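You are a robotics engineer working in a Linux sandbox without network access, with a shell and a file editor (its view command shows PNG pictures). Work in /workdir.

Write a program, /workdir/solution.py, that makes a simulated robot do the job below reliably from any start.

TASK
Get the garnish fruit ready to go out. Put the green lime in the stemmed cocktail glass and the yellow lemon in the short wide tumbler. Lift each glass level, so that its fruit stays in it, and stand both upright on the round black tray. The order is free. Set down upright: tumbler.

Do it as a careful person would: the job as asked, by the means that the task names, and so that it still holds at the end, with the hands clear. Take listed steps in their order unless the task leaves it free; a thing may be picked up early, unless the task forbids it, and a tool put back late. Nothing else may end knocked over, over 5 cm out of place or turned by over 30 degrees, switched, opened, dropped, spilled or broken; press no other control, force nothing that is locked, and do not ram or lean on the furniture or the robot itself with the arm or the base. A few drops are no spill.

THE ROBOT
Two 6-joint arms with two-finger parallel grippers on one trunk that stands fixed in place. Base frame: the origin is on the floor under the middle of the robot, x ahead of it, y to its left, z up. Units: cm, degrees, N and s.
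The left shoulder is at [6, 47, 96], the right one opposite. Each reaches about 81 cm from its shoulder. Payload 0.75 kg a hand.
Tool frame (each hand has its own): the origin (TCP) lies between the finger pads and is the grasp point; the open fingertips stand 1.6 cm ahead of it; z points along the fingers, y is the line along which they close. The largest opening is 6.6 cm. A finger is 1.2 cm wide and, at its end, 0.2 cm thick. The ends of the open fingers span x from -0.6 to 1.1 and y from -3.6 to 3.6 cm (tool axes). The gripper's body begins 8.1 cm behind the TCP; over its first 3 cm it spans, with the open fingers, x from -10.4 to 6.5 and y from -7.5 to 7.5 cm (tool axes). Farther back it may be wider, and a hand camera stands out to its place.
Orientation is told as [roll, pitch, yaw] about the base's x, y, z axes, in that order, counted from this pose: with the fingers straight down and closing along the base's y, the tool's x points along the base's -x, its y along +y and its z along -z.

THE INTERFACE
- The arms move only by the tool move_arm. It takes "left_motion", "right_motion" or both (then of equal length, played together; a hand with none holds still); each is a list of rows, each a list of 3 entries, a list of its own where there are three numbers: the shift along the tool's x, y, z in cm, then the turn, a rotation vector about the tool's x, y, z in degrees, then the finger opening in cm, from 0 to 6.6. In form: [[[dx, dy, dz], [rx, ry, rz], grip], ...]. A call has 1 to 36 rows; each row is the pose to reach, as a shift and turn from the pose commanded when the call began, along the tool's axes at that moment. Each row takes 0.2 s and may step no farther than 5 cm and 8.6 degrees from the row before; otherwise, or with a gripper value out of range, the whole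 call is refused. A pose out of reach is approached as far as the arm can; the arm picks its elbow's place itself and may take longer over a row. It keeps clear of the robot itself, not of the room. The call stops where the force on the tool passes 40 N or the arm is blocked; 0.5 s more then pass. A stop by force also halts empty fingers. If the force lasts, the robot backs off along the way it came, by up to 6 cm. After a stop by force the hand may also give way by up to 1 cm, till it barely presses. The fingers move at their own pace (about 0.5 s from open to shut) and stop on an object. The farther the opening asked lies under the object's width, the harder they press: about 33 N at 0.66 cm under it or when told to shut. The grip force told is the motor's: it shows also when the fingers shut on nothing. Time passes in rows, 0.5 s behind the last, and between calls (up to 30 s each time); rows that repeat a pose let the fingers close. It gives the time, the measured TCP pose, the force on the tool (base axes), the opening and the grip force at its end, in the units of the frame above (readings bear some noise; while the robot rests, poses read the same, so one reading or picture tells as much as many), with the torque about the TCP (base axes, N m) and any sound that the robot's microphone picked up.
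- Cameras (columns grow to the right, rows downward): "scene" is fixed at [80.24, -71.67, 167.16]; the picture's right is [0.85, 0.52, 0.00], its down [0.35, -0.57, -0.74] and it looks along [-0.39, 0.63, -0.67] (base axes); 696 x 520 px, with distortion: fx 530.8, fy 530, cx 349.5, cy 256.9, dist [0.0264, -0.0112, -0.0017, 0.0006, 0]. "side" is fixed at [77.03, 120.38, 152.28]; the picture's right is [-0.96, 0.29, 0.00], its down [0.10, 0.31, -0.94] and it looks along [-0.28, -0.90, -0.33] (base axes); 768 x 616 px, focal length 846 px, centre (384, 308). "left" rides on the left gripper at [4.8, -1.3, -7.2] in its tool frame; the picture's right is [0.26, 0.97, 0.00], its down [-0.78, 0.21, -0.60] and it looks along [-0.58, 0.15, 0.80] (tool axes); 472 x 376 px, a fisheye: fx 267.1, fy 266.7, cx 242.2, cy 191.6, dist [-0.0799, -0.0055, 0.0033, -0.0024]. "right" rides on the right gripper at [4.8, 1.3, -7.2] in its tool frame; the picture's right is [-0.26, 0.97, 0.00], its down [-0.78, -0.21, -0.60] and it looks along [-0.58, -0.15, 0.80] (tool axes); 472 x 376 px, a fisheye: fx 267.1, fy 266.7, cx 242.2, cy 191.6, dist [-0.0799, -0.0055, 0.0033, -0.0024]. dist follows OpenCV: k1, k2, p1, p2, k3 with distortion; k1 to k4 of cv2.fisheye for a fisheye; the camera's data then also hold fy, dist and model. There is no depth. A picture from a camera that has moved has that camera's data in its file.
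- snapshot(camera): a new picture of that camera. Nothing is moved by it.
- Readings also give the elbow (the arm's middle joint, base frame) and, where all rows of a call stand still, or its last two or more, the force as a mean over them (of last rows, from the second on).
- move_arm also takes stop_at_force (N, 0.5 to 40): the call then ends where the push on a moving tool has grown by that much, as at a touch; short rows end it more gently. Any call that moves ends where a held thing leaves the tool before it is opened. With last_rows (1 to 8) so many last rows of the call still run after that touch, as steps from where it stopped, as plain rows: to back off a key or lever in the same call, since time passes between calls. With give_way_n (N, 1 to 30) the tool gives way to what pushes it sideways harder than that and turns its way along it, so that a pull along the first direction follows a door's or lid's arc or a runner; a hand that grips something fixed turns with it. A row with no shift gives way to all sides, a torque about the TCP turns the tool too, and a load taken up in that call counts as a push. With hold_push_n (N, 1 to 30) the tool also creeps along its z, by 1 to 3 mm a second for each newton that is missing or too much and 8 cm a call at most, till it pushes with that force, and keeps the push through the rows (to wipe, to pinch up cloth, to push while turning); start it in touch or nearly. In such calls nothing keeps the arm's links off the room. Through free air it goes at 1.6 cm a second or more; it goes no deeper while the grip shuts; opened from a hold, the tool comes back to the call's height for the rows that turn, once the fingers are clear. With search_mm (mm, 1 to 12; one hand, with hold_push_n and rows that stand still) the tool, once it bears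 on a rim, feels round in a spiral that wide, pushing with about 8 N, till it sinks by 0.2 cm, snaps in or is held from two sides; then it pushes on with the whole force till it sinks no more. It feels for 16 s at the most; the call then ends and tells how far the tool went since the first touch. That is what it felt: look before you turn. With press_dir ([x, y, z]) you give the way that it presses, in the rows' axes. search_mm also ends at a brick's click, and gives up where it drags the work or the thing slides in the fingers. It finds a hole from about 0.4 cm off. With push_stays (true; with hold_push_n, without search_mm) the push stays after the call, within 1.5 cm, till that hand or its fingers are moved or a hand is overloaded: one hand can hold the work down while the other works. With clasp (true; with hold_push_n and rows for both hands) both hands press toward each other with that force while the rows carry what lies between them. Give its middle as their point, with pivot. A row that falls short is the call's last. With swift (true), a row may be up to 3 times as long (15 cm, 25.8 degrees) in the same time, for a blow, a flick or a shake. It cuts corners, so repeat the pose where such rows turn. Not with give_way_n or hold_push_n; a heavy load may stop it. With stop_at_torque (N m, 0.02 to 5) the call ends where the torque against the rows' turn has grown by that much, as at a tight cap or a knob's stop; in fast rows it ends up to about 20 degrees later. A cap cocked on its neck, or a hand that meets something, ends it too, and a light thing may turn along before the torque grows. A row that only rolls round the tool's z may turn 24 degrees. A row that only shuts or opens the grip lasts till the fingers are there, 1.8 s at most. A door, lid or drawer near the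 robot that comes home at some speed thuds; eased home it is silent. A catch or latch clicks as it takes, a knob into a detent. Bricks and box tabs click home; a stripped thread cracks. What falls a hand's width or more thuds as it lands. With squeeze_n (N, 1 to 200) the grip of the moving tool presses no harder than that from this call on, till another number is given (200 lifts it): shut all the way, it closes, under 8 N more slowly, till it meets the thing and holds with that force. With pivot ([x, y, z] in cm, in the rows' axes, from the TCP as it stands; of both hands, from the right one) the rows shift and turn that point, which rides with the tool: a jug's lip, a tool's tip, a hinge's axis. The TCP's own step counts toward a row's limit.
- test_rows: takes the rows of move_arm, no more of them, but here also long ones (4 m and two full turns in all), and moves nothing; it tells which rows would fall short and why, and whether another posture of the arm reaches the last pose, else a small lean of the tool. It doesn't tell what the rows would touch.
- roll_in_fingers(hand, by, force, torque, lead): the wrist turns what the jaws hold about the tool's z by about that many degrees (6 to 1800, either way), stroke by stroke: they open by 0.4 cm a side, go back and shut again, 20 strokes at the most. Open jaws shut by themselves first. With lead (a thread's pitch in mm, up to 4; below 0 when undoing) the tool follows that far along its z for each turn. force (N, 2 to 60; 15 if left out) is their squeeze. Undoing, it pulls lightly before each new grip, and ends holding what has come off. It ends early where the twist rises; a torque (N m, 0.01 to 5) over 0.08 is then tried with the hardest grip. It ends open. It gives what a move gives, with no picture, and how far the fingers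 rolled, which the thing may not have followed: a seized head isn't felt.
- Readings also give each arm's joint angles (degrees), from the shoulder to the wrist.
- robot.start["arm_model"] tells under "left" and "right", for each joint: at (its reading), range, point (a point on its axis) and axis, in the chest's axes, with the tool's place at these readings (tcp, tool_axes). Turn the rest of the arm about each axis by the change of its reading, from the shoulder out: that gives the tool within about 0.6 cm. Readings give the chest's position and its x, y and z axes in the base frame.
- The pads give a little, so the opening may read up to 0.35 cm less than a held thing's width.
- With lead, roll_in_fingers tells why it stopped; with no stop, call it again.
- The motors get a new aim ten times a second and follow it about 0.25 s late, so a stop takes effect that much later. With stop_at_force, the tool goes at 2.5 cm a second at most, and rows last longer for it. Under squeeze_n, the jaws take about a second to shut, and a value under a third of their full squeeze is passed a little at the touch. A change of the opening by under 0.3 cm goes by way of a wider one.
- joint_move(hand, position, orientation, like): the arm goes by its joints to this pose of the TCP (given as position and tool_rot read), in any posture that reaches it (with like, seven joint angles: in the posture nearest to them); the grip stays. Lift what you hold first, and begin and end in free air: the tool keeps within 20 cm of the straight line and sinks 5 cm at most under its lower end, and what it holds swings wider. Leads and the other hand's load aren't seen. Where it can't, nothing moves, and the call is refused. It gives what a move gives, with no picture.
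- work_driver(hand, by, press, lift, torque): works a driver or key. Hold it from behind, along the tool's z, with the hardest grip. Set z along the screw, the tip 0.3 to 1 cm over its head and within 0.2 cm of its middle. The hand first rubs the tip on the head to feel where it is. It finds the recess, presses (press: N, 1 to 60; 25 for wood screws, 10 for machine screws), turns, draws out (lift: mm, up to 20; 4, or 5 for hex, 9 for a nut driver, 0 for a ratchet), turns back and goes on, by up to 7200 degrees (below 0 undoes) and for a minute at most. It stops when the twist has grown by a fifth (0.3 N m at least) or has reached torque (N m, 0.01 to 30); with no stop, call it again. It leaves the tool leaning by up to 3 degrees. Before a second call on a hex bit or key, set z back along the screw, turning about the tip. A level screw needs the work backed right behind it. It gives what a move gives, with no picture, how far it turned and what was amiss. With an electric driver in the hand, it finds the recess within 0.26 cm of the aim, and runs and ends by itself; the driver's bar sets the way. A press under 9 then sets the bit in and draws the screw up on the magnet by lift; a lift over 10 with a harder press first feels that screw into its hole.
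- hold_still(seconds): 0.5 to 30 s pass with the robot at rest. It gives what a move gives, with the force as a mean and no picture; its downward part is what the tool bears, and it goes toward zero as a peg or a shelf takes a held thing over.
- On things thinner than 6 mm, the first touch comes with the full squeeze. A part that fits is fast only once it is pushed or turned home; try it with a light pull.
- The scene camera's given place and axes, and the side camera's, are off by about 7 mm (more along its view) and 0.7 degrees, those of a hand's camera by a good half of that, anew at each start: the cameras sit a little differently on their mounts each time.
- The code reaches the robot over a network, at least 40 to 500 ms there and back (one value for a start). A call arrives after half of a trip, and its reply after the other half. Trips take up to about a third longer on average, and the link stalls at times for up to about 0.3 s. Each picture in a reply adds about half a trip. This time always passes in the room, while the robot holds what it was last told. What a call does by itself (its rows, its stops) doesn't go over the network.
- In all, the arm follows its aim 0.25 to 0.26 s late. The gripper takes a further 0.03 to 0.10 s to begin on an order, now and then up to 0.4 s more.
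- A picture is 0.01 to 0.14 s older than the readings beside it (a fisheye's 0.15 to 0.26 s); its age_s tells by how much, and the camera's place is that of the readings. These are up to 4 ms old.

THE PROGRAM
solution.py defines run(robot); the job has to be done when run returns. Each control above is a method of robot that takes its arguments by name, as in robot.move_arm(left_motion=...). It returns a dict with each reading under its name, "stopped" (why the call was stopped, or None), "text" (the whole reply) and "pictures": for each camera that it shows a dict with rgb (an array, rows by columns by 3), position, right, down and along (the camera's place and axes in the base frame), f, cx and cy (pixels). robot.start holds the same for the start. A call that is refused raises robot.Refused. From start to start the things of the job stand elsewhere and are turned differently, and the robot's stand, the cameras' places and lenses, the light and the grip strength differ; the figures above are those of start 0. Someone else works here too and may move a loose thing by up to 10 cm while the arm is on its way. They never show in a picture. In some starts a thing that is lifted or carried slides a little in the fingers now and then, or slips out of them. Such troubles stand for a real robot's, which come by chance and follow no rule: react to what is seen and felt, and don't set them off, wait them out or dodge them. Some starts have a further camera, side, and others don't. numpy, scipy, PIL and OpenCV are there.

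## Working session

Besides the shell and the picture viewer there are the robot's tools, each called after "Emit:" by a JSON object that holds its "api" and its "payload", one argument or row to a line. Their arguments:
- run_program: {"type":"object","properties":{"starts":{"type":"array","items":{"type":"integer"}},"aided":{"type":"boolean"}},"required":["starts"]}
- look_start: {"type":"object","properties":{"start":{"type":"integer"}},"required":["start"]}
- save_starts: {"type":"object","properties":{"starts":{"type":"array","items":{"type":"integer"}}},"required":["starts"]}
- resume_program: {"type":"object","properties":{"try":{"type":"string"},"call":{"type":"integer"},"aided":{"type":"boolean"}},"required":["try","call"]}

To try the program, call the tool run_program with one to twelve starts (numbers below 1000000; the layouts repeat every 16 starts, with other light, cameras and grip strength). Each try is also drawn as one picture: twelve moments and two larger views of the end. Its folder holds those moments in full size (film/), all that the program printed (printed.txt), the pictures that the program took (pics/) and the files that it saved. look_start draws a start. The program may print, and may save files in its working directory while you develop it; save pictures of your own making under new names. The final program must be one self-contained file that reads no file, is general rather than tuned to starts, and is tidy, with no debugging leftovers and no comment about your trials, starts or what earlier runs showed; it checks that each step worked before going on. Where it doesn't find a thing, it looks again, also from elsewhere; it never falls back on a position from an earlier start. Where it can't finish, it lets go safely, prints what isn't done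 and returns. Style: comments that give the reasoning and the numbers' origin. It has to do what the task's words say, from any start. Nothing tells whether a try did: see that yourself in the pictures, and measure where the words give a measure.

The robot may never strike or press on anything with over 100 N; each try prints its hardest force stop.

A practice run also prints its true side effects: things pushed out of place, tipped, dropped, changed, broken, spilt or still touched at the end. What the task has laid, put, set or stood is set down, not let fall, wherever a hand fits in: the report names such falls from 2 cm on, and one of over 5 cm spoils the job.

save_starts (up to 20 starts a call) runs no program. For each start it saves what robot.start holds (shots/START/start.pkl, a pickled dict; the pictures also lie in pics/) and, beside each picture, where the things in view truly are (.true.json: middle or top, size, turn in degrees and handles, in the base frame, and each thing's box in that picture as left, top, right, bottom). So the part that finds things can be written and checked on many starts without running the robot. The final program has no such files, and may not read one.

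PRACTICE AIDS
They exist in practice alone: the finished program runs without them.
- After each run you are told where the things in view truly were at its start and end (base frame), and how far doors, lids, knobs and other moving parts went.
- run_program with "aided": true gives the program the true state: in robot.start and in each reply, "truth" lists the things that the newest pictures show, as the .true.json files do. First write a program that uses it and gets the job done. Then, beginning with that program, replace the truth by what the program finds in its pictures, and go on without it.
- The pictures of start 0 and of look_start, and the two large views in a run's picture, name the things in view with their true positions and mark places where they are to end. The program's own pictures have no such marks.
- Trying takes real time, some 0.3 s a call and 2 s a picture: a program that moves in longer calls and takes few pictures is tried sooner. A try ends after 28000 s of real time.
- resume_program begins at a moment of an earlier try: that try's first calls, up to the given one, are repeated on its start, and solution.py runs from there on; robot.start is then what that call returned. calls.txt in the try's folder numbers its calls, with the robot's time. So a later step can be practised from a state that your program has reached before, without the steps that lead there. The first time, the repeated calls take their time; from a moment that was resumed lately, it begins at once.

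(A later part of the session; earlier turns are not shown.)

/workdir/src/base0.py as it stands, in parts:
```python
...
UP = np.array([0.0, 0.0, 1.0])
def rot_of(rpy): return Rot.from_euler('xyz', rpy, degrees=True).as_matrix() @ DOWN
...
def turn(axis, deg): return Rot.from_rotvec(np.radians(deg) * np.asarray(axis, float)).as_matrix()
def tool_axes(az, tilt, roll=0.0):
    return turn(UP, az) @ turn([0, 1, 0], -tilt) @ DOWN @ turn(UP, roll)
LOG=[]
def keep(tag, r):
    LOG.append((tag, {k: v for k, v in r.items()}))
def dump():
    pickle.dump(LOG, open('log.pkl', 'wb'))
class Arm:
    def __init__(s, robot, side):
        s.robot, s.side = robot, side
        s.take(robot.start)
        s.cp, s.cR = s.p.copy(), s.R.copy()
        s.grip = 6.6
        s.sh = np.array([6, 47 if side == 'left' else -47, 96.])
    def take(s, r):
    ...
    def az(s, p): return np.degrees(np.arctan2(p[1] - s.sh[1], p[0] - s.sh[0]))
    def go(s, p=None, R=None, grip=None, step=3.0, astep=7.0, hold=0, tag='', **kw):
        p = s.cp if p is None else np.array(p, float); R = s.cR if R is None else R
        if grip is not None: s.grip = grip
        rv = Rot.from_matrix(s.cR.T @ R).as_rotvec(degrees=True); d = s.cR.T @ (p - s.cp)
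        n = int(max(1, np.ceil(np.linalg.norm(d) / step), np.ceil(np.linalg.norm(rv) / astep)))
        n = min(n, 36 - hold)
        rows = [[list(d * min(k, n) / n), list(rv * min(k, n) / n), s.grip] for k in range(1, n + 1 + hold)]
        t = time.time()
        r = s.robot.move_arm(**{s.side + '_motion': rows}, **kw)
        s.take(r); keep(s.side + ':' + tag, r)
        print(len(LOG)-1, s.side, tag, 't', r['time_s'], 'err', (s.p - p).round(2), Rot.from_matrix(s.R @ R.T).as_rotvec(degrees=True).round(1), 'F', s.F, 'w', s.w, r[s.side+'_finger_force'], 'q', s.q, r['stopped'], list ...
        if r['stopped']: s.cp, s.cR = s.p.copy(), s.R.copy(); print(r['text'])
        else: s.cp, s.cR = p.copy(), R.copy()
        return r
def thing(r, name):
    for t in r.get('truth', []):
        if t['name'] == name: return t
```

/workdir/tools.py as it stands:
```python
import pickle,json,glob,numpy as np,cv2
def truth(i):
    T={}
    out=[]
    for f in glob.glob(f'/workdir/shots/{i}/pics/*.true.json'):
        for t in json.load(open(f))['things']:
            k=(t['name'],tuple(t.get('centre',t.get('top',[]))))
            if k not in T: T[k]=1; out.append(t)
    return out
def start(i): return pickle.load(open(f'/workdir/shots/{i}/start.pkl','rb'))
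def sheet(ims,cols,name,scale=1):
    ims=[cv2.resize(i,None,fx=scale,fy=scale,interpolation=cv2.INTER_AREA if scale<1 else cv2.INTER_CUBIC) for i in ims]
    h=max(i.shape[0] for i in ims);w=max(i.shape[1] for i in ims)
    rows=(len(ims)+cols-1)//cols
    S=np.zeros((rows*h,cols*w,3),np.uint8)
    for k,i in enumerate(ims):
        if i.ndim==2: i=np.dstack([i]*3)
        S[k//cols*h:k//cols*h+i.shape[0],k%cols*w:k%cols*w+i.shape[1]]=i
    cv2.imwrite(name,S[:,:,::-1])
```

View /workdir/v/a.png

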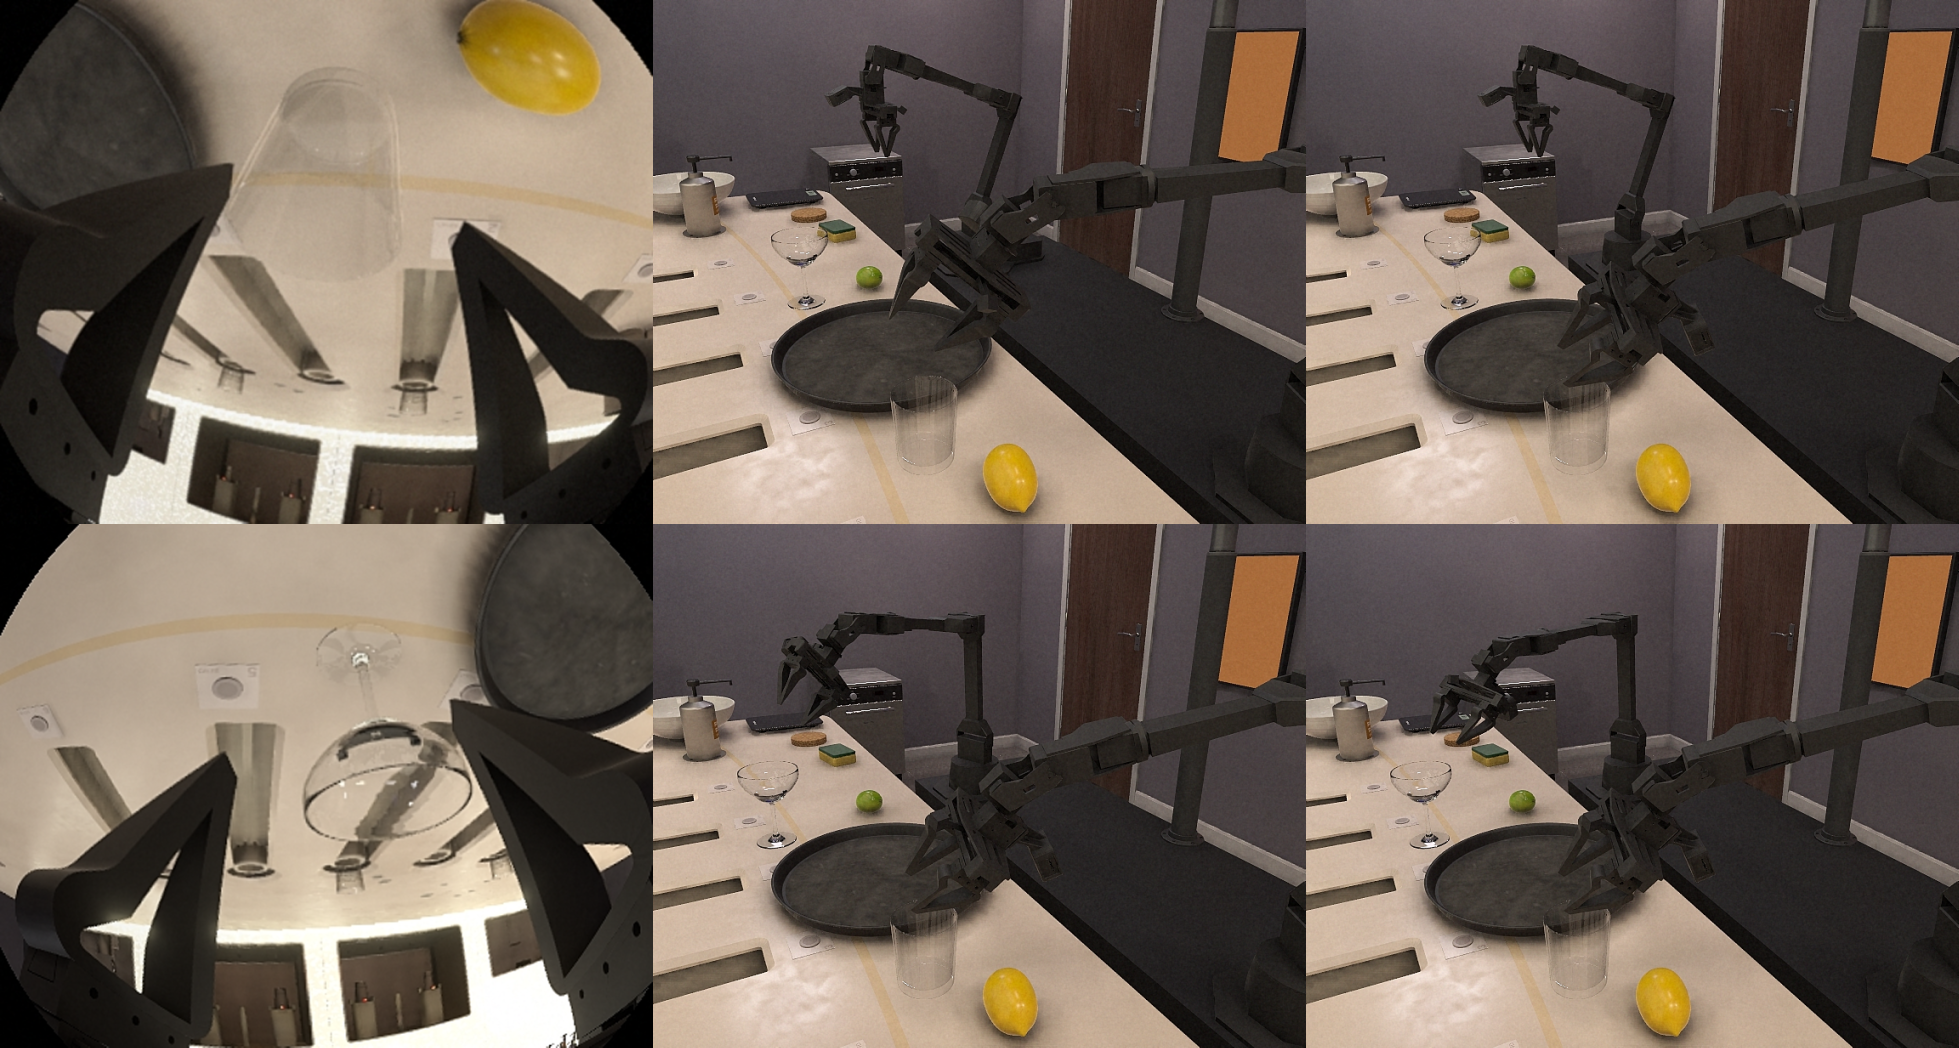

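```bash
cd /workdir; cat >> tools.py <<'E'
from scipy.spatial.transform import Rotation as Rot
class Cam:
    def __init__(s,p):
        s.rgb=p['rgb']; s.o=np.array(p['position'],float); s.R=np.array([p['right'],p['down'],p['along']],float).T
        s.f=np.array([p['f'],p.get('fy',p['f'])]); s.c=np.array([p['cx'],p['cy']]); s.fish=p.get('model')=='fisheye'; s.d=np.array(p.get('dist',np.zeros(5)),float)
    def proj(s,P):
        Q=(np.asarray(P,float)-s.o)@s.R; x,y,z=Q[...,0],Q[...,1],Q[...,2]; d=s.d
        if s.fish:
            r=np.hypot(x,y)+1e-9; t=np.arctan2(r,z); t2=t*t; k=t*(1+t2*(d[0]+t2*(d[1]+t2*(d[2]+t2*d[3]))))/r
            u,v=x*k,y*k
        else:
            x,y=x/z,y/z; r2=x*x+y*y; k=1+r2*(d[0]+r2*(d[1]+r2*d[4]))
            u=x*k+2*d[2]*x*y+d[3]*(r2+2*x*x); v=y*k+d[2]*(r2+2*y*y)+2*d[3]*x*y
        return np.stack([u,v],-1)*s.f+s.c
    def ray(s,uv):
        uv=np.asarray(uv,float); K=np.array([[s.f[0],0,s.c[0]],[0,s.f[1],s.c[1]],[0,0,1]])
        n=(cv2.fisheye.undistortPoints if s.fish else cv2.undistortPoints)(uv.reshape(-1,1,2),K,s.d).reshape(-1,2)
        d=np.c_[n,np.ones(len(n))]@s.R.T
        return (d/np.linalg.norm(d,axis=1,keepdims=True)).reshape(uv.shape[:-1]+(3,))
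def ring(c,r,z,n=48):
    a=np.arange(n)*2*np.pi/n
    return np.c_[c[0]+r*np.cos(a),c[1]+r*np.sin(a),np.full(n,z)]
def dots(im,uv,k=1,col=(255,0,0),r=1):
    for u in np.reshape(uv,(-1,2)):
        if np.all(np.abs(u)<5000): cv2.circle(im,(int(round((u[0]+.5)*k-.5)),int(round((u[1]+.5)*k-.5))),r,col,-1)
def big(im,k): return cv2.resize(np.ascontiguousarray(im),None,fx=k,fy=k,interpolation=cv2.INTER_CUBIC)
def overlay(cam,T,k=2):
    im=big(cam.rgb,k)
    for t in T:
        c=t['centre']; n=t['name']
        if n=='tumbler': P=np.r_[ring(c,3.95,99.2),ring(c,3.5,90)]
        elif n=='cocktail glass': P=np.r_[ring(c,5.05,104),ring(c,3.5,90)]
        elif n=='round tray': P=ring(c,17.5,92.4,100)
        else: P=np.array([c])
        dots(im,cam.proj(P),k,r=1 if len(P)>1 else 3)
    return im
E
python3 -c "
from tools import *
L=pickle.load(open('runs/002_start3/log.pkl','rb'))
ims=[]
import sys; sys.path.insert(0,'src'); from base0 import rot_of
for i,(tag,r) in enumerate(L):
    for c,p in r['pictures'].items():
        if c=='side': continue
        cam=Cam(p); im=overlay(cam,r['truth']); pr=L[i-1][1]
        P=np.array(pr[c+'_position']);R=rot_of(pr[c+'_tool_rot'])
        print(R.T@(cam.o-P), (R.T@cam.R).round(3))
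        dots(im,cam.proj(P+np.array([[x,y,1.6] for x in (-.6,.6) for y in (-3.3,3.3)]+[[0,0,0]])@R.T),2,(0,255,0),3)
        ims.append(im)
sheet(ims,2,'v/a.png')
"
```

```text
[ 4.72508858 -1.29078083 -7.17236521] [[ 0.257 -0.774 -0.578]
 [ 0.966  0.205  0.154]
 [-0.001 -0.598  0.801]]
[ 4.73328622  1.22983942 -7.21995129] [[-0.255 -0.774 -0.579]
 [ 0.967 -0.205 -0.152]
 [-0.002 -0.599  0.801]]
```

View /workdir/v/a.png

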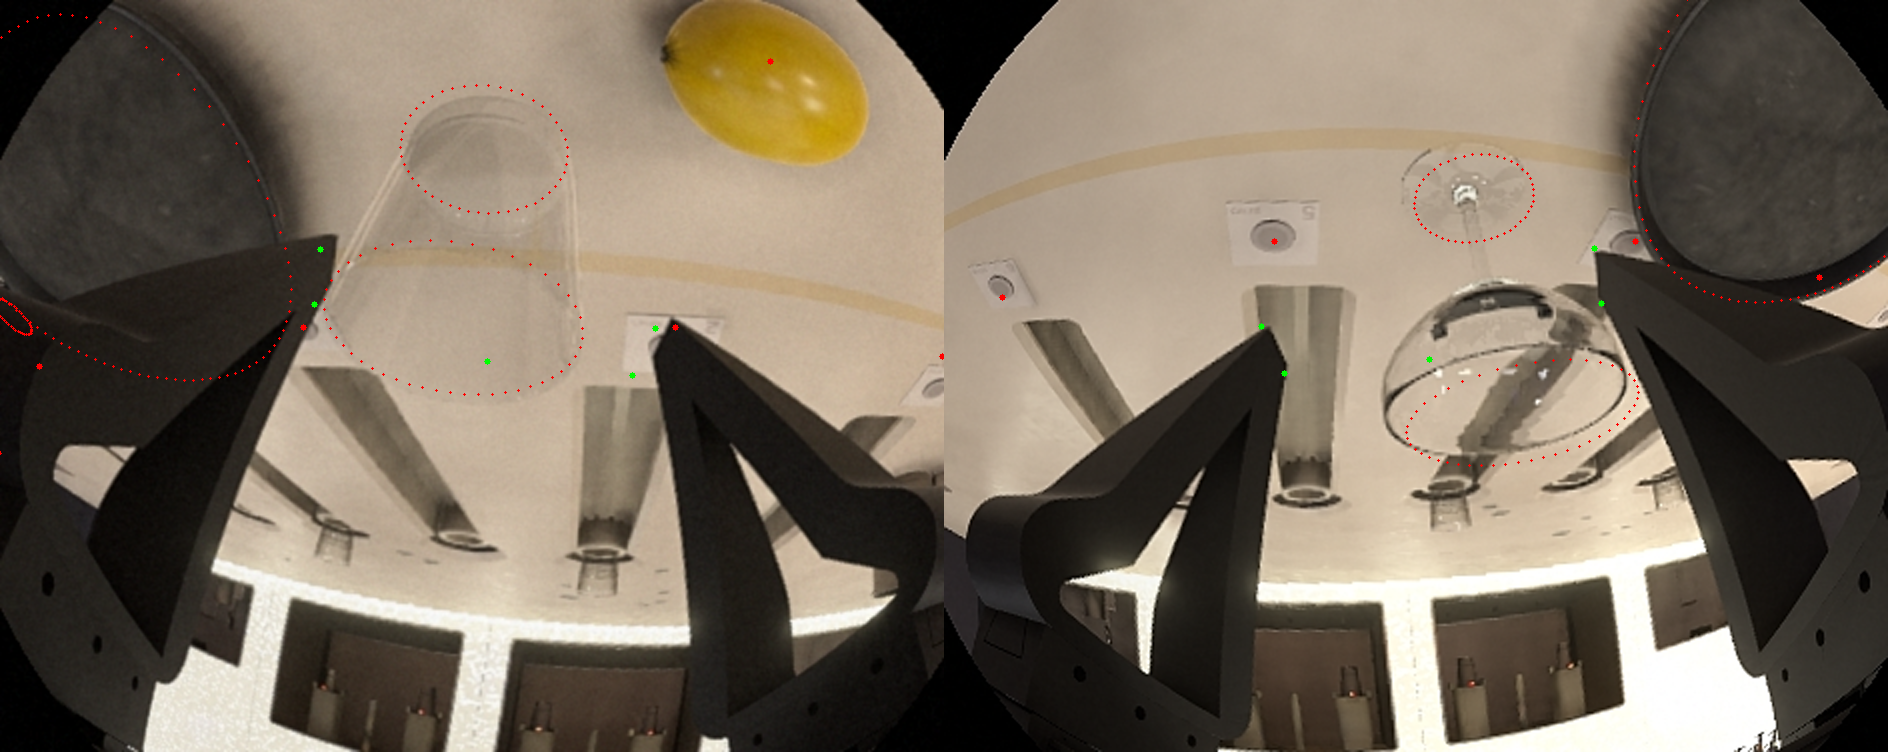

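```bash
cd /workdir
cat > src/kin.py <<'E'
UPPER, FORE, HAND = 30.59, 30.0, 20.0
def ik(sh, p, R):
    w = p - HAND * R[:, 2] - sh
    yaw = np.degrees(np.arctan2(w[1], w[0])); r = np.hypot(w[0], w[1]); d = np.linalg.norm(w)
    if d > UPPER + FORE - 0.3 or d < 12: return None
    el = np.degrees(np.arctan2(w[2], r))
    up = el + np.degrees(np.arccos((UPPER**2 + d * d - FORE**2) / (2 * UPPER * d)))
    fo = el - np.degrees(np.arccos((FORE**2 + d * d - UPPER**2) / (2 * FORE * d)))
    q2 = 90 - 11.3 - up; q4 = 90 - fo - q2
    F = turn(UP, yaw) @ turn([0, 1, 0], -fo)
    M = F.T @ np.c_[R[:, 2], R[:, 1], -R[:, 0]]
    a, b, c = Rot.from_matrix(M).as_euler('XYX', degrees=True)
    return np.array([yaw, q2, q4, a, b, c, d])
E
python3 - <<'E'
import pickle,numpy as np
exec(open('/workdir/src/base0.py').read()); exec(open('/workdir/src/kin.py').read())
np.set_printoptions(suppress=True,precision=1)
for tag,r in pickle.load(open('/workdir/runs/002_start3/log.pkl','rb')):
    s=tag.split(':')[0]
    if s in('left','right') and 'roll' in tag: print(s,ik(np.array([6,47 if s=='left' else -47,96.]),np.array(r[s+'_position']),rot_of(r[s+'_tool_rot'])),r[s+'_joint angles'])
E
python3 - <<'E'
s=open('/workdir/src/base0.py').read()
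s=s.replace("LOG=[]","LOG=[]\nnp.set_printoptions(suppress=True,precision=2,linewidth=200)\nTXT=[]\ndef log(*a): TXT.append(' '.join(str(x) for x in a))")
s=s.replace("    pickle.dump(LOG, open('log.pkl', 'wb'))","    pickle.dump(LOG, open('log.pkl', 'wb')); open('log.txt','w').write('\\n'.join(TXT))")
s=s.replace("print(len(LOG)-1, s.side, tag, 't', r['time_s'], 'err', (s.p - p).round(2), Rot.from_matrix(s.R @ R.T).as_rotvec(degrees=True).round(1), 'F', s.F, 'w', s.w, r[s.side+'_finger_force'], 'q', s.q, r['stopped'], list(r['pictures']))",
"log(len(LOG)-1, s.side[0], tag, s.p.round(1), 'e', (s.p - p).round(1), 'F', s.F.round(), 'w', s.w, r[s.side+'_finger_force'], r['stopped'] or '', *[(t['centre'], t['tilt']) for t in r['truth'] if t['name'] in s.watch])")
s=s.replace("; print(r['text'])","").replace("s.grip = 6.6\n","s.grip = 6.6; s.watch=()\n")
open('/workdir/src/base0.py','w').write(s)
E
cat > src/e2.py <<'E'
def run(robot):
    try: go(robot)
    finally: dump()
def snap(robot,*cams):
    for c in cams: keep('snap', robot.snapshot(camera=c))
def unit(az): return np.array([np.cos(np.radians(az)), np.sin(np.radians(az)), 0])
def C(a,name): return np.array(thing(a.r,name)['centre'])
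def wrap(x,p=360): return (x+p/2)%p-p/2
def carry(robot,a,name,rad,top,lean,sgn,depth):
    c=C(a,name); az=a.az(c)
    R=turn(unit(az),-sgn*lean)@tool_axes(az,25)
    a.go([c[0],c[1],top+8],R,grip=2.0,tag='over glass'); a.go(hold=8,tag='wait'); c=C(a,name)
    g=c+sgn*rad*unit(az+90); g[2]=top-depth
    a.go(g+[0,0,5],R,tag='pre'); snap(robot,a.side)
    a.go(g,R,step=1,tag='in'); a.go(a.cp+(g-a.p),tag='fix'); snap(robot,a.side)
    a.go(grip=0,hold=4,squeeze_n=200,tag='shut'); snap(robot,a.side,'side')
    a.go(a.cp+[0,0,2],step=0.7,tag='lift')
    a.go(a.cp+[0,0,2.5],step=0.7,tag='lift'); snap(robot,a.side,'side')
    T=C(a,'round tray'); d=T+unit(a.az(T)+180)*9
    az2=a.az(d); g2=d+sgn*rad*unit(az2+90); g2[2]=a.cp[2]
    a.go(g2,turn(UP,az2-az)@R,step=1.5,tag='carry'); snap(robot,a.side,'side')
    for k in range(9): a.go(a.cp-[0,0,.5],step=.25,hold=2,tag='down')
    a.go(grip=2.0,hold=3,tag='open'); snap(robot,a.side,'side')
    a.go(a.cp+[0,0,8],step=1,tag='up')
def go(robot):
    L, a = Arm(robot, 'left'), Arm(robot, 'right')
    a.watch=('lime','cocktail glass'); L.watch=('lemon','tumbler')
    c=C(a,'lime'); az=a.az(c); yaw=az+wrap(thing(a.r,'lime')['yaw']-az,180)
    R=tool_axes(yaw,0)
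    a.go(c+[0,0,20],R,tag='high')
    for g in (0,2,4,6.6): a.go(grip=g,hold=4,tag='g'); snap(robot,'right')
    a.go(c+[0,0,8],R,hold=8,tag='pre'); snap(robot,'right'); c=C(a,'lime')
    a.go(c+[0,0,8],R,tag='pre')
    a.go(c+[0,0,.8],R,step=1.5,tag='at'); snap(robot,'right')
    a.go(grip=0,hold=4,squeeze_n=15,tag='shut'); snap(robot,'right')
    a.go(a.cp+[0,0,16],tag='up')
    c=C(a,'cocktail glass'); R=tool_axes(a.az(c),20)
    a.go([c[0],c[1],109],R,hold=8,tag='over'); snap(robot,'right')
    d=C(a,'cocktail glass')-C(a,'lime'); d[2]=0
    a.go(a.cp+d,tag='align')
    a.go(a.cp-[0,0,4],step=1,tag='down')
    for k in range(6): a.go(a.cp-[0,0,.5],step=.25,hold=2,tag='down')
    a.go(grip=a.w+.9,hold=3,tag='open'); snap(robot,'right','side')
    a.go(a.cp+[0,0,8],step=1.5,tag='up')
    carry(robot,a,'cocktail glass',4.9,104,10,-1,0.5)
    a.go([30,-47,116],tool_axes(0,0),grip=6.6,tag='home')
    a=L
    c=C(a,'lemon'); az=a.az(c); yaw=az+wrap(thing(a.r,'lemon')['yaw']-az,180)
    R=tool_axes(yaw,40)
    a.go(c+[0,0,15],R,hold=8,tag='high'); snap(robot,'left'); c=C(a,'lemon')
    g=c-1.2*unit(yaw)-0.8*R[:,2]
    a.go(g-7*R[:,2],R,tag='pre'); snap(robot,'left')
    a.go(g,R,step=1,tag='at'); a.go(a.cp+(g-a.p),tag='fix'); snap(robot,'left','side')
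    a.go(grip=0,hold=4,squeeze_n=15,tag='shut'); snap(robot,'left')
    a.go(a.cp+[0,0,17],tag='up')
    c=C(a,'tumbler'); az=a.az(c)
    sg=np.sign(wrap(yaw-az))
    a.go(None,tool_axes(az+sg*110,0),tag='turn')
    R=tool_axes(az-sg*25,45,180)
    a.go([c[0],c[1],109],R,hold=3,tag='over'); snap(robot,'left','side')
    d=C(a,'tumbler')-C(a,'lemon'); d[2]=0
    a.go(a.cp+d,tag='align')
    a.go(a.cp-[0,0,4],step=1,tag='down')
    d=C(a,'tumbler')-C(a,'lemon'); d[2]=-3
    a.go(a.cp+d,step=1,tag='align'); snap(robot,'left')
    for k in range(7): a.go(a.cp-[0,0,.5],step=.25,hold=2,tag='down')
    snap(robot,'left','side')
    a.go(grip=a.w+.7,hold=3,tag='open'); snap(robot,'left','side')
    a.go(a.cp+[0,0,8],step=1.5,tag='up'); snap(robot,'left')
    a.go(a.cp+[-5,0,5],tool_axes(az+sg*90,0),tag='turn')
    carry(robot,a,'tumbler',3.8,99.2,3,1,0.8)
    a.go([30,47,116],tool_axes(0,0),grip=6.6,tag='home'); snap(robot,'scene','side')
E
cat src/base0.py src/kin.py src/e2.py > solution.py
```

```text
left [-25.5  -3.5  99.4   0.5  39.4  84.4  43.6] [25.5, -3.4, 0.0, 99.3, -0.6, 39.4, -84.3]
left [-25.5  -3.5  99.3   0.5  39.6 169.2  43.6] [25.5, -3.4, 0.0, 99.2, -0.5, 39.6, -169.3]
left [-25.5  -1.8 106.2   0.6  30.6 169.2  41. ] [25.5, -1.7, 0.0, 106.1, -0.7, 30.5, -169.1]
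right [23.1  2.4 83.2 -0.6 49.8 85.2 49.1] [23.2, 2.5, 0.0, 83.1, -0.5, 49.7, 85.2]
right [ 23.1   2.4  83.2  -0.1  49.9 169.2  49.1] [23.2, 2.5, 0.0, 83.2, -0.2, 49.8, 169.3]
right [ 23.    2.4  92.1  -0.1  40.9 169.5  46.2] [23.0, 2.5, 0.0, 91.9, -0.1, 40.8, 169.4]
```

Emit:
{"api": "run_program", "payload": {
  "starts": [4],
  "aided": true
}}

```text
start 4: the program ran to its end; ended at 160 s after 129 calls; force stops 0; side effects: cocktail glass tipped; lime on the floor; tray was pushed out of place; picture: runs/003_start4/film.png
truly, at the start (base frame, cm): lime middle [38.5, -38.3, 92.3], turned 28.0 degrees; cocktail glass middle [53.7, -37.8, 97.0], turned -18.0 degrees; lemon middle [40.3, 26.5, 92.8], turned -53.0 degrees; tumbler middle [52.6, 17.2, 94.6], turned -44.0 degrees; round tray middle [46.0, -10.0, 91.3], turned -90.0 degrees; plastic cup middle [40.0, 56.0, 94.4], turned -90.0 degrees; plastic cup middle [36.0, 66.0, 94.4], turned 60.0 degrees; plastic cup middle [51.0, 56.0, 94.4], turned 10.0 degrees; plastic cup middle [47.0, 65.0, 94.4], turned -40.0 degrees; sponge middle [37.0, -76.0, 91.6]; tall glass middle [40.0, 79.0, 97.5], turned -90.0 degrees; lane five send button middle [62.9, -44.4, 90.2], slid to -0.0 (shut 0.0, open 0.2); jigger middle [60.0, 68.0, 94.4], turned -90.0 degrees; lid middle [58.0, 80.0, 112.9], turned -70.0 degrees; lane one send button middle [65.0, 48.7, 90.2], slid to -0.0 (shut 0.0, open 0.2)
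truly, at the end (base frame, cm): cocktail glass middle [42.0, -42.7, 94.4], turned 124.0 degrees; lemon middle [35.3, 5.7, 95.4], turned 132.0 degrees; tumbler middle [35.0, 6.1, 94.6], turned -42.0 degrees; round tray middle [36.1, -14.8, 91.2], turned -83.0 degrees; plastic cup middle [40.0, 56.0, 94.4], turned -90.0 degrees; plastic cup middle [36.0, 66.0, 94.4], turned 60.0 degrees; plastic cup middle [51.0, 56.0, 94.4], turned 10.0 degrees; plastic cup middle [47.0, 65.0, 94.4], turned -40.0 degrees; tall glass middle [40.0, 79.0, 97.5], turned -90.0 degrees; jigger middle [60.0, 68.0, 94.4], turned -90.0 degrees; lid middle [58.0, 80.0, 112.9], turned -70.0 degrees; sponge middle [37.0, -76.0, 91.6]; lane one send button middle [65.0, 48.7, 90.2], slid to -0.0 (shut 0.0, open 0.2); orange juice bottle middle [58.0, 80.0, 101.6], turned -70.0 degrees; lane five send button middle [62.9, -44.4, 90.2], slid to -0.0 (shut 0.0, open 0.2); lane two send button middle [62.1, 25.2, 90.2], slid to -0.0 (shut 0.0, open 0.2)
truly, parts that move: lane five send button slides from 0 (shut) to 2 (open) mm: -0 at the start, -0 to -0 on the way, -0 at the end; lane one send button slides from 0 (shut) to 2 (open) mm: -0 at the start, -0 to -0 on the way, -0 at the end; lane four send button slides from 0 (shut) to 2 (open) mm: -0 at the start, -0 to -0 on the way, -0 at the end; lane six send button slides from 0 (shut) to 2 (open) mm: -0 at the start, -0 to -0 on the way, -0 at the end; lane three send button slides from 0 (shut) to 2 (open) mm: -0 at the start, -0 to -0 on the way, -0 at the end; lane two send button slides from 0 (shut) to 2 (open) mm: -0 at the start, -0 to -0 on the way, -0 at the end
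```

```bash
cd /workdir; sed 's/  */ /g; s/, / /g; s/\. / /g' runs/003_start4/log.txt | tail -n +7
```

```text
11 r pre [ 38.4 -38.3 100.4] e [-0.1 -0 0.1] F [3 1 5.] w 6.6 0.1 ([38.5 -38.3 92.3] 0) ([53.7 -37.8 97.0] 0)
12 r at [ 38.6 -38.2 93.6] e [0 0.1 0.5] F [2 1 6.] w 6.6 0.1 ([38.5 -38.3 92.3] 0) ([53.7 -37.8 97.0] 0)
14 r shut [ 38.6 -38.4 93.4] e [ 0.1 -0.1 0.3] F [2 2 6.] w 4.46 14.4 ([38.8 -38.6 92.3] 3) ([53.7 -37.8 97.0] 0)
16 r up [ 38.8 -38.4 108 ] e [ 0.3 -0.1 -1.1] F [-2 -2 -9.] w 4.44 13.5 ([39.1 -38.7 106.9] 4) ([53.7 -37.8 97.0] 0)
17 r over [ 53.5 -37.7 108.6] e [-0.2 0.1 -0.4] F [-15 -3 -8.] w 4.44 14.5 ([54.0 -37.5 107.8] 20) ([53.7 -37.8 97.0] 0)
19 r align [ 53.6 -38 108.6] e [ 0.2 0.1 -0.4] F [6 2 5.] w 4.44 13.6 ([54.1 -37.7 107.8] 20) ([53.7 -37.8 97.0] 0)
20 r down [ 53.6 -38 104.3] e [ 0.2 0.1 -0.7] F [13 3 6.] w 4.44 13.7 ([54.0 -37.7 103.5] 19) ([53.7 -37.8 97.0] 0)
21 r down [ 53.6 -38 103.8] e [ 0.2 0.1 -0.7] F [12 2 5.] w 4.44 13.3 ([54.0 -37.7 103.0] 19) ([53.7 -37.8 97.0] 0)
22 r down [ 53.5 -38 103.2] e [ 0.1 0.1 -0.8] F [12 3 5.] w 4.44 13.6 ([54.0 -37.7 102.4] 19) ([53.7 -37.8 97.0] 0)
23 r down [ 53.6 -38 102.8] e [ 0.2 0.1 -0.7] F [12 2 6.] w 4.42 13.9 ([54.0 -37.7 102.0] 19) ([53.7 -37.8 97.0] 0)
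24 r down [ 53.6 -38 102.7] e [ 0.2 0.1 -0.3] F [15 2 10.] w 4.42 13.5 ([54.1 -37.7 101.9] 20) ([53.7 -37.7 97.0] 1)
25 r down [ 53.7 -38.1 102.7] e [0.3 0 0.2] F [14 2 13.] w 4.42 13.9 ([54.2 -37.7 101.9] 18) ([53.7 -37.7 97.0] 1)
26 r down [ 53.8 -38.1 102.6] e [0.4 0 0.6] F [13 1 14.] w 4.42 13.8 ([54.3 -37.7 101.9] 14) ([53.6 -37.8 97.0] 1)
27 r open [ 53.7 -38.1 102.5] e [ 0.3 -0 0.5] F [ 5 -0 8.] w 5.17 0.1 ([54.2 -37.6 101.9] 14) ([53.5 -37.6 97.1] 2)
30 r up [ 53.4 -38.3 109.8] e [-0 -0.2 -0.2] F [-16 -3 -10.] w 5.33 0.0 ([54.4 -38.0 101.8] 14) ([53.6 -37.8 97.0] 0)
31 r over glass [ 54.1 -37.8 110.7] e [ 0.5 0 -1.3] F [15 2 6.] w 3.74 0.1 ([54.4 -38.0 101.8] 14) ([53.6 -37.8 97.0] 0)
32 r wait [ 54.1 -37.8 110.8] e [ 0.5 -0 -1.2] F [ 5 0 -3.] w 1.98 0.1 ([54.4 -38.0 101.8] 14) ([53.6 -37.8 97.0] 0)
33 r pre [ 54.8 -42.6 107.9] e [ 0.3 0 -0.6] F [14 1 7.] w 1.98 0.1 ([54.4 -38.0 101.8] 14) ([53.6 -37.8 97.0] 0)
35 r in [ 54.7 -42.7 103 ] e [ 0.2 -0 -0.5] F [11 1 5.] w 1.98 0.1 ([54.4 -38.0 101.8] 14) ([53.6 -37.8 97.0] 0)
36 r fix [ 54.6 -42.6 102.9] e [ 0.3 -0.1 -1.1] F [ 3 1 -3.] w 1.98 0.0 ([54.4 -38.0 101.8] 14) ([53.6 -37.8 97.0] 0)
38 r shut [ 54.6 -42.4 103.5] e [ 0.2 0.2 -0.5] F [15 0 8.] w 0.79 33.7 ([52.6 -37.8 101.8] 5) ([53.1 -38.1 97.3] 5)
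41 r lift [ 54.4 -42.4 104.7] e [ 0 0.2 -1.3] F [-3 1 -7.] w 0.53 33.2 ([52.5 -37.8 102.1] 17) ([53.2 -39.1 97.7] 14)
42 r lift [ 54.4 -42.6 107.1] e [ 0.1 0 -1.4] F [ -7 -0 -10.] w 0.49 33.3 ([52.5 -38.0 104.2] 22) ([53.4 -39.6 99.9] 17)
45 r carry [ 42.7 -19.9 108 ] e [ 0 -0.2 -0.5] F [-13 -8 -10.] w 0.49 33.2 ([39.1 -16.9 104.9] 23) ([40.8 -17.7 100.7] 18)
48 r down [ 42.8 -19.8 108 ] e [ 0.1 -0.1 0 ] F [1 2 5.] w 0.49 33.1 ([39.1 -16.7 104.9] 23) ([40.8 -17.5 100.7] 18)
49 r down [ 42.8 -19.8 107.5] e [ 0.1 -0.1 0 ] F [2 2 6.] w 0.49 33.0 ([39.2 -16.7 104.4] 23) ([40.9 -17.5 100.2] 18)
50 r down [ 43 -19.8 107.4] e [ 0.3 -0.1 0.4] F [10 4 16.] w 0.49 32.7 ([39.3 -16.7 104.4] 22) ([41.0 -17.5 100.1] 18)
51 r down [ 43.1 -19.9 107.4] e [ 0.4 -0.2 0.9] F [10 4 19.] w 0.49 32.8 ([39.4 -16.7 104.4] 22) ([41.0 -17.5 100.1] 17)
52 r down [ 43.1 -19.9 107.3] e [ 0.4 -0.2 1.3] F [10 4 20.] w 0.49 32.7 ([39.4 -16.7 104.4] 22) ([41.0 -17.5 100.1] 17)
53 r down [ 43.2 -19.9 107.3] e [ 0.5 -0.2 1.8] F [10 4 24.] w 0.51 33.0 ([39.5 -16.7 104.4] 21) ([41.1 -17.5 100.1] 16)
54 r down [ 43.3 -19.9 107.2] e [ 0.6 -0.2 2.2] F [12 4 28.] w 0.53 32.8 ([39.6 -16.7 104.4] 21) ([41.1 -17.5 100.1] 16)
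55 r down [ 43.5 -20 107.1] e [ 0.8 -0.3 2.6] F [14 4 30.] w 0.54 33.2 ([39.7 -16.7 104.4] 20) ([41.2 -17.5 100.0] 15)
56 r down [ 43.6 -20 107 ] e [ 0.9 -0.3 3 ] F [18 5 35.] w 0.55 33.1 ([39.8 -16.7 104.4] 19) ([41.2 -17.5 100.0] 14)
57 r open [ 43.2 -19.9 104.6] e [ 0.4 -0.2 0.7] F [ 5 1 11.] w 2.08 5.1 ([40.2 -16.1 104.4] 9) ([41.6 -17.5 99.9] 11)
60 r up [ 42.7 -19.7 105.7] e [-0.1 -0 -6.3] F [7 4 6.] w 2.02 0.3 stopped in row 4 (right hand): the held thing left the tool; the commanded pose is now the measured one ([38.4 -18.0 104.0] 6) ([41.5 -18.4 100.2] 27)
61 r home [ 30.1 -46.9 115.2] e [ 0.1 0.1 -0.8] F [ 1 1 -9.] w 6.6 0.1 ([-7.4 -34.4 2.3] 111) ([37.0 -21.9 94.4] 83)
62 l high [ 40.6 27 108.1] e [0.3 0.5 0.3] F [-0 2 6.] w 6.6 0.0 ([40.3 26.5 92.8] 0) ([52.9 18.2 94.6] 0)
64 l pre [36.6 31.4 98.3] e [ 0.1 -0.1 -0.5] F [11 -3 2.] w 6.6 0.1 ([40.3 26.5 92.8] 0) ([52.9 18.2 94.6] 0)
66 l at [39 28.2 93.3] e [-0.2 0.3 -0.1] F [-9 6 2.] w 6.6 0.1 ([40.3 26.5 92.8] 0) ([52.9 18.2 94.6] 0)
67 l fix [39.3 27.8 93.4] e [-0.2 0.2 -0.2] F [-10 5 -0.] w 6.6 0.0 ([40.3 26.5 92.8] 0) ([52.9 18.2 94.6] 0)
70 l shut [39.4 27.7 93.5] e [-0.1 0.2 -0.1] F [-7 2 -0.] w 5.14 13.3 ([40.1 26.3 92.9] 2) ([52.9 18.2 94.6] 0)
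72 l up [ 39.7 27.6 109.1] e [ 0.2 0 -1.5] F [ 2 0 -9.] w 5.14 13.6 ([40.6 26.6 108.2] 4) ([52.9 18.2 94.6] 0)
73 l turn [ 39.5 27.7 110.3] e [-0 0.2 -0.2] F [-12 7 -11.] w 5.03 14.5 ([38.8 27.6 109.1] 43) ([52.9 18.2 94.6] 0)
74 l over [ 52.9 18.4 108.9] e [ 0 0.2 -0.1] F [ 2 -1 5.] w 5.03 14.9 ([53.5 19.0 106.9] 87) ([52.9 18.2 94.6] 0)
77 l align [ 52.3 17.5 108.9] e [ 0 0.1 -0.1] F [-1 3 0.] w 5.03 14.7 ([53.0 18.2 107.0] 87) ([52.9 18.2 94.6] 0)
78 l down [ 52.4 17.6 105 ] e [0.1 0.2 0 ] F [ 2 -1 4.] w 5.03 15.2 ([53.0 18.2 103.1] 87) ([52.9 18.2 94.6] 0)
79 l align [ 52.4 17.6 102 ] e [ 0.2 0.2 -0 ] F [ 1 -1 5.] w 5.03 15.1 ([53.0 18.3 100.1] 87) ([52.9 18.2 94.6] 0)
81 l down [ 52.3 17.6 101.4] e [ 0.1 0.2 -0.1] F [-2 2 4.] w 5.03 14.4 ([53.0 18.3 99.6] 87) ([52.9 18.2 94.6] 0)
82 l down [ 52.3 17.6 101 ] e [0.1 0.2 0 ] F [ 2 -1 5.] w 5.03 15.0 ([53.0 18.3 99.2] 87) ([52.9 18.2 94.6] 0)
83 l down [ 52.3 17.6 100.5] e [0.1 0.2 0 ] F [ 2 -1 5.] w 5.03 15.0 ([53.0 18.3 98.7] 87) ([52.9 18.2 94.6] 0)
84 l down [ 52.3 17.6 100.1] e [0.1 0.2 0.1] F [ 1 -1 6.] w 5.03 14.8 ([53.0 18.3 98.3] 87) ([52.9 18.2 94.6] 0)
85 l down [52.3 17.6 99.9] e [0.1 0.2 0.4] F [ 3 -2 8.] w 5.03 14.8 ([53.0 18.2 98.1] 88) ([53.0 18.2 94.6] 1)
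86 l down [52.4 17.4 99.9] e [ 0.2 -0 0.9] F [ 3 -5 12.] w 5.03 15.3 ([53.1 18.0 98.0] 88) ([53.0 18.1 94.7] 2)
87 l down [52.4 17.3 99.8] e [ 0.2 -0.1 1.3] F [ 3 -4 14.] w 5.01 14.4 ([53.2 18.0 98.0] 89) ([53.0 18.1 94.7] 2)
90 l open [ 52.5 17.4 100.1] e [0.3 0 1.6] F [-1 -1 1.] w 5.71 0.1 ([53.4 17.9 95.4] 87) ([53.1 18.1 94.6] 0)
93 l up [ 52.4 17.4 104.3] e [ 0.2 0 -2.2] F [ 1 -0 -9.] w 5.71 0.1 ([53.4 17.9 95.4] 87) ([53.1 18.1 94.6] 0)
95 l turn [ 48 17.4 110.4] e [ 0.8 0 -1.1] F [-9 7 -5.] w 5.71 0.2 ([53.4 17.9 95.4] 87) ([53.1 18.1 94.6] 0)
96 l over glass [ 54.7 17.1 105 ] e [ 1.6 -1 -2.2] F [ 21 -13 8.] w 1.96 0.1 ([53.4 17.9 95.4] 87) ([53.1 18.1 94.6] 0)
97 l wait [ 54.7 17.1 105 ] e [ 1.6 -1 -2.2] F [13 -7 2.] w 1.96 0.0 ([53.4 17.9 95.4] 87) ([53.1 18.1 94.6] 0)
98 l pre [ 57.3 20.2 103.9] e [ 2.2 -1.1 0.5] F [ 1 -2 6.] w 1.96 0.1 ([53.4 17.9 95.4] 87) ([53.1 18.1 94.6] 0)
100 l in [ 58.2 20.6 100.1] e [ 3.1 -0.7 1.7] F [ 8 -3 14.] w 1.92 0.0 ([53.3 17.7 95.4] 88) ([53.1 18.1 94.6] 0)
101 l fix [55.8 22.3 97 ] e [3.9 0.3 0.3] F [11 -2 8.] w 1.89 0.1 ([51.5 17.4 95.4] 86) ([51.1 17.3 94.6] 0)
103 l shut [55.4 22.1 96.5] e [ 3.5 0.1 -0.2] F [ 7 -2 3.] w 0.0 26.0 ([51.6 17.4 95.4] 86) ([51.1 17.3 94.6] 0)
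106 l lift [55.1 22.2 96.8] e [ 3.1 0.1 -1.9] F [-2 2 -7.] w 0.0 25.8 ([51.6 17.4 95.4] 86) ([51.1 17.3 94.6] 0)
107 l lift [54.7 21.9 99 ] e [ 2.8 -0.2 -2.2] F [ 0 1 -8.] w 0.0 26.2 ([51.6 17.4 95.4] 86) ([51.1 17.3 94.6] 0)
110 l carry [42 10.3 99.3] e [ 1.7 2.7 -1.9] F [15 -6 11.] w 0.0 25.8 ([39.1 7.6 95.4] 85) ([38.6 7.6 94.6] 0)
113 l down [42 10.2 99.2] e [ 1.7 2.7 -1.4] F [11 -2 15.] w 0.0 25.9 ([39.1 7.6 95.4] 85) ([38.6 7.6 94.6] 0)
114 l down [42 10.2 99.2] e [ 1.7 2.7 -0.9] F [ 8 -1 17.] w 0.0 25.9 ([39.1 7.6 95.4] 85) ([38.6 7.6 94.6] 0)
115 l down [42.1 10.2 99.2] e [ 1.8 2.6 -0.5] F [ 7 1 20.] w 0.0 25.7 ([39.1 7.6 95.4] 85) ([38.6 7.6 94.6] 0)
116 l down [42.3 10.2 99 ] e [ 1.9 2.6 -0.2] F [ 9 -2 21.] w 0.0 25.7 ([39.1 7.6 95.4] 85) ([38.6 7.6 94.6] 0)
117 l down [42.4 10.2 98.9] e [2 2.6 0.2] F [ 8 2 24.] w 0.0 25.9 ([39.1 7.6 95.4] 85) ([38.6 7.6 94.6] 0)
118 l down [41.8 10.1 96.6] e [ 1.5 2.5 -1.6] F [4 0 9.] w 0.0 26.4 ([37.7 6.7 95.4] 85) ([37.3 6.7 94.6] 0)
119 l down [41.9 10.1 96.4] e [ 1.6 2.6 -1.3] F [ 3 2 11.] w 0.0 25.3 ([37.7 6.7 95.4] 85) ([37.3 6.7 94.6] 0)
120 l down [42 10.2 96.1] e [ 1.7 2.7 -1.1] F [ 4 0 12.] w 0.0 25.3 ([37.7 6.7 95.4] 85) ([37.3 6.7 94.6] 0)
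121 l down [42.2 10.2 95.5] e [ 1.8 2.6 -1.2] F [ 3 2 12.] w 0.0 26.2 ([37.6 6.6 95.4] 85) ([37.1 6.6 94.6] 0)
122 l open [42.4 10.4 95.5] e [ 2 2.8 -1.1] F [ 4 -2 3.] w 1.98 0.0 ([36.4 5.9 95.4] 87) ([36.2 6.3 94.6] 0)
125 l up [ 40.6 9.6 100.3] e [ 0.3 2 -4.4] F [ 0 0 -8.] w 1.99 0.1 ([36.0 5.9 95.4] 87) ([35.9 6.4 94.6] 0)
126 l home [ 35.9 49.4 114.7] e [ 5.9 2.4 -1.3] F [-3 -1 -8.] w 6.57 0.0 ([35.3 5.7 95.4] 86) ([35.0 6.1 94.6] 0)
```

View /workdir/runs/003_start4/film.png

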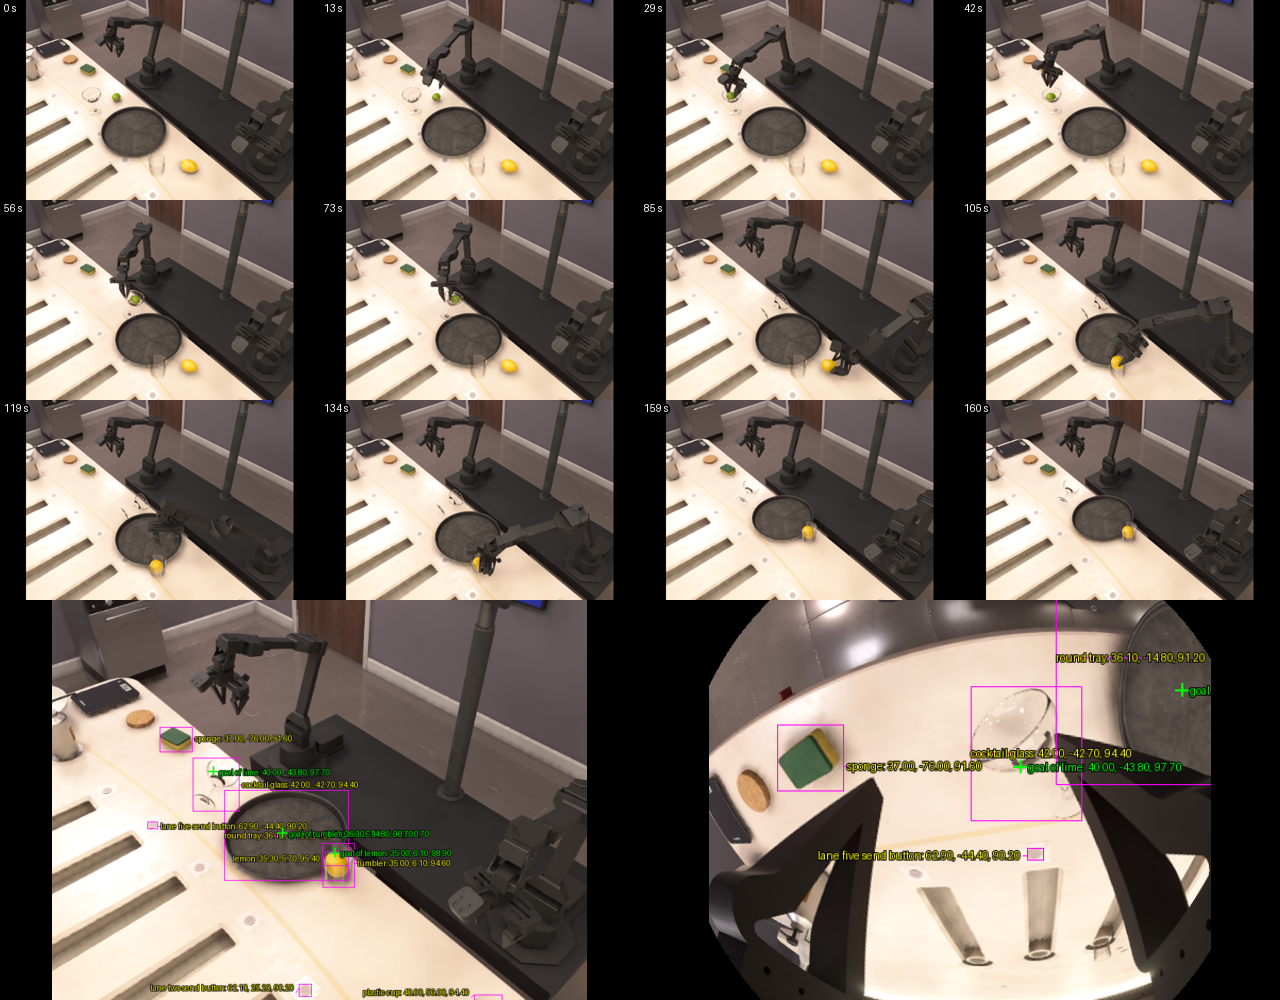

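```bash
cd /workdir; cat >> tools.py <<'E'
def runlog(tag):
    d=sorted(glob.glob(f'/workdir/runs/{tag}*'))[-1]
    return pickle.load(open(d+'/log.pkl','rb'))
def pic(L,i): return list(L[i][1]['pictures'].values())[0]
def grid(im,k,step=50):
    for x in range(0,im.shape[1]//k,step): cv2.line(im,(x*k,0),(x*k,im.shape[0]),(0,120,255),1); cv2.putText(im,str(x),(x*k+2,12),0,.4,(0,255,255))
    for y in range(0,im.shape[0]//k,step): cv2.line(im,(0,y*k),(im.shape[1],y*k),(0,120,255),1); cv2.putText(im,str(y),(2,y*k+12),0,.4,(0,255,255))
    return im
def gam(im,g=0.55): return (255*(im/255.)**g).astype(np.uint8)
E
python3 -c "
from tools import *
L=runlog('003')
sheet([grid(big(gam(pic(L,i)['rgb']),2),2) for i in (2,4,6,8)],2,'v/a.png',0.9)
sheet([pic(L,i)['rgb'] for i in (10,13,18,63,65,68,75,80,88,91,94,34)],4,'v/b.png',0.8)
print({k:v for k,v in pic(L,2).items() if k!='rgb'},[L[i][1]['right_width'] for i in (1,3,5,7)])
"
```

```text
{'position': array([ 33.58, -39.58, 119.62]), 'right': array([-2.255e-01,  9.742e-01, -7.000e-04]), 'down': array([0.7847, 0.1821, 0.5925]), 'along': array([ 0.5773,  0.133 , -0.8056]), 'f': 267.1, 'cx': 242.2, 'cy': 191.6, 'fy': 266.7, 'dist': array([-0.0799, -0.0055,  0.0033, -0.0024]), 'model': 'fisheye', 'age_s': 0.201} [0.0, 1.99, 4.0, 6.6]
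```

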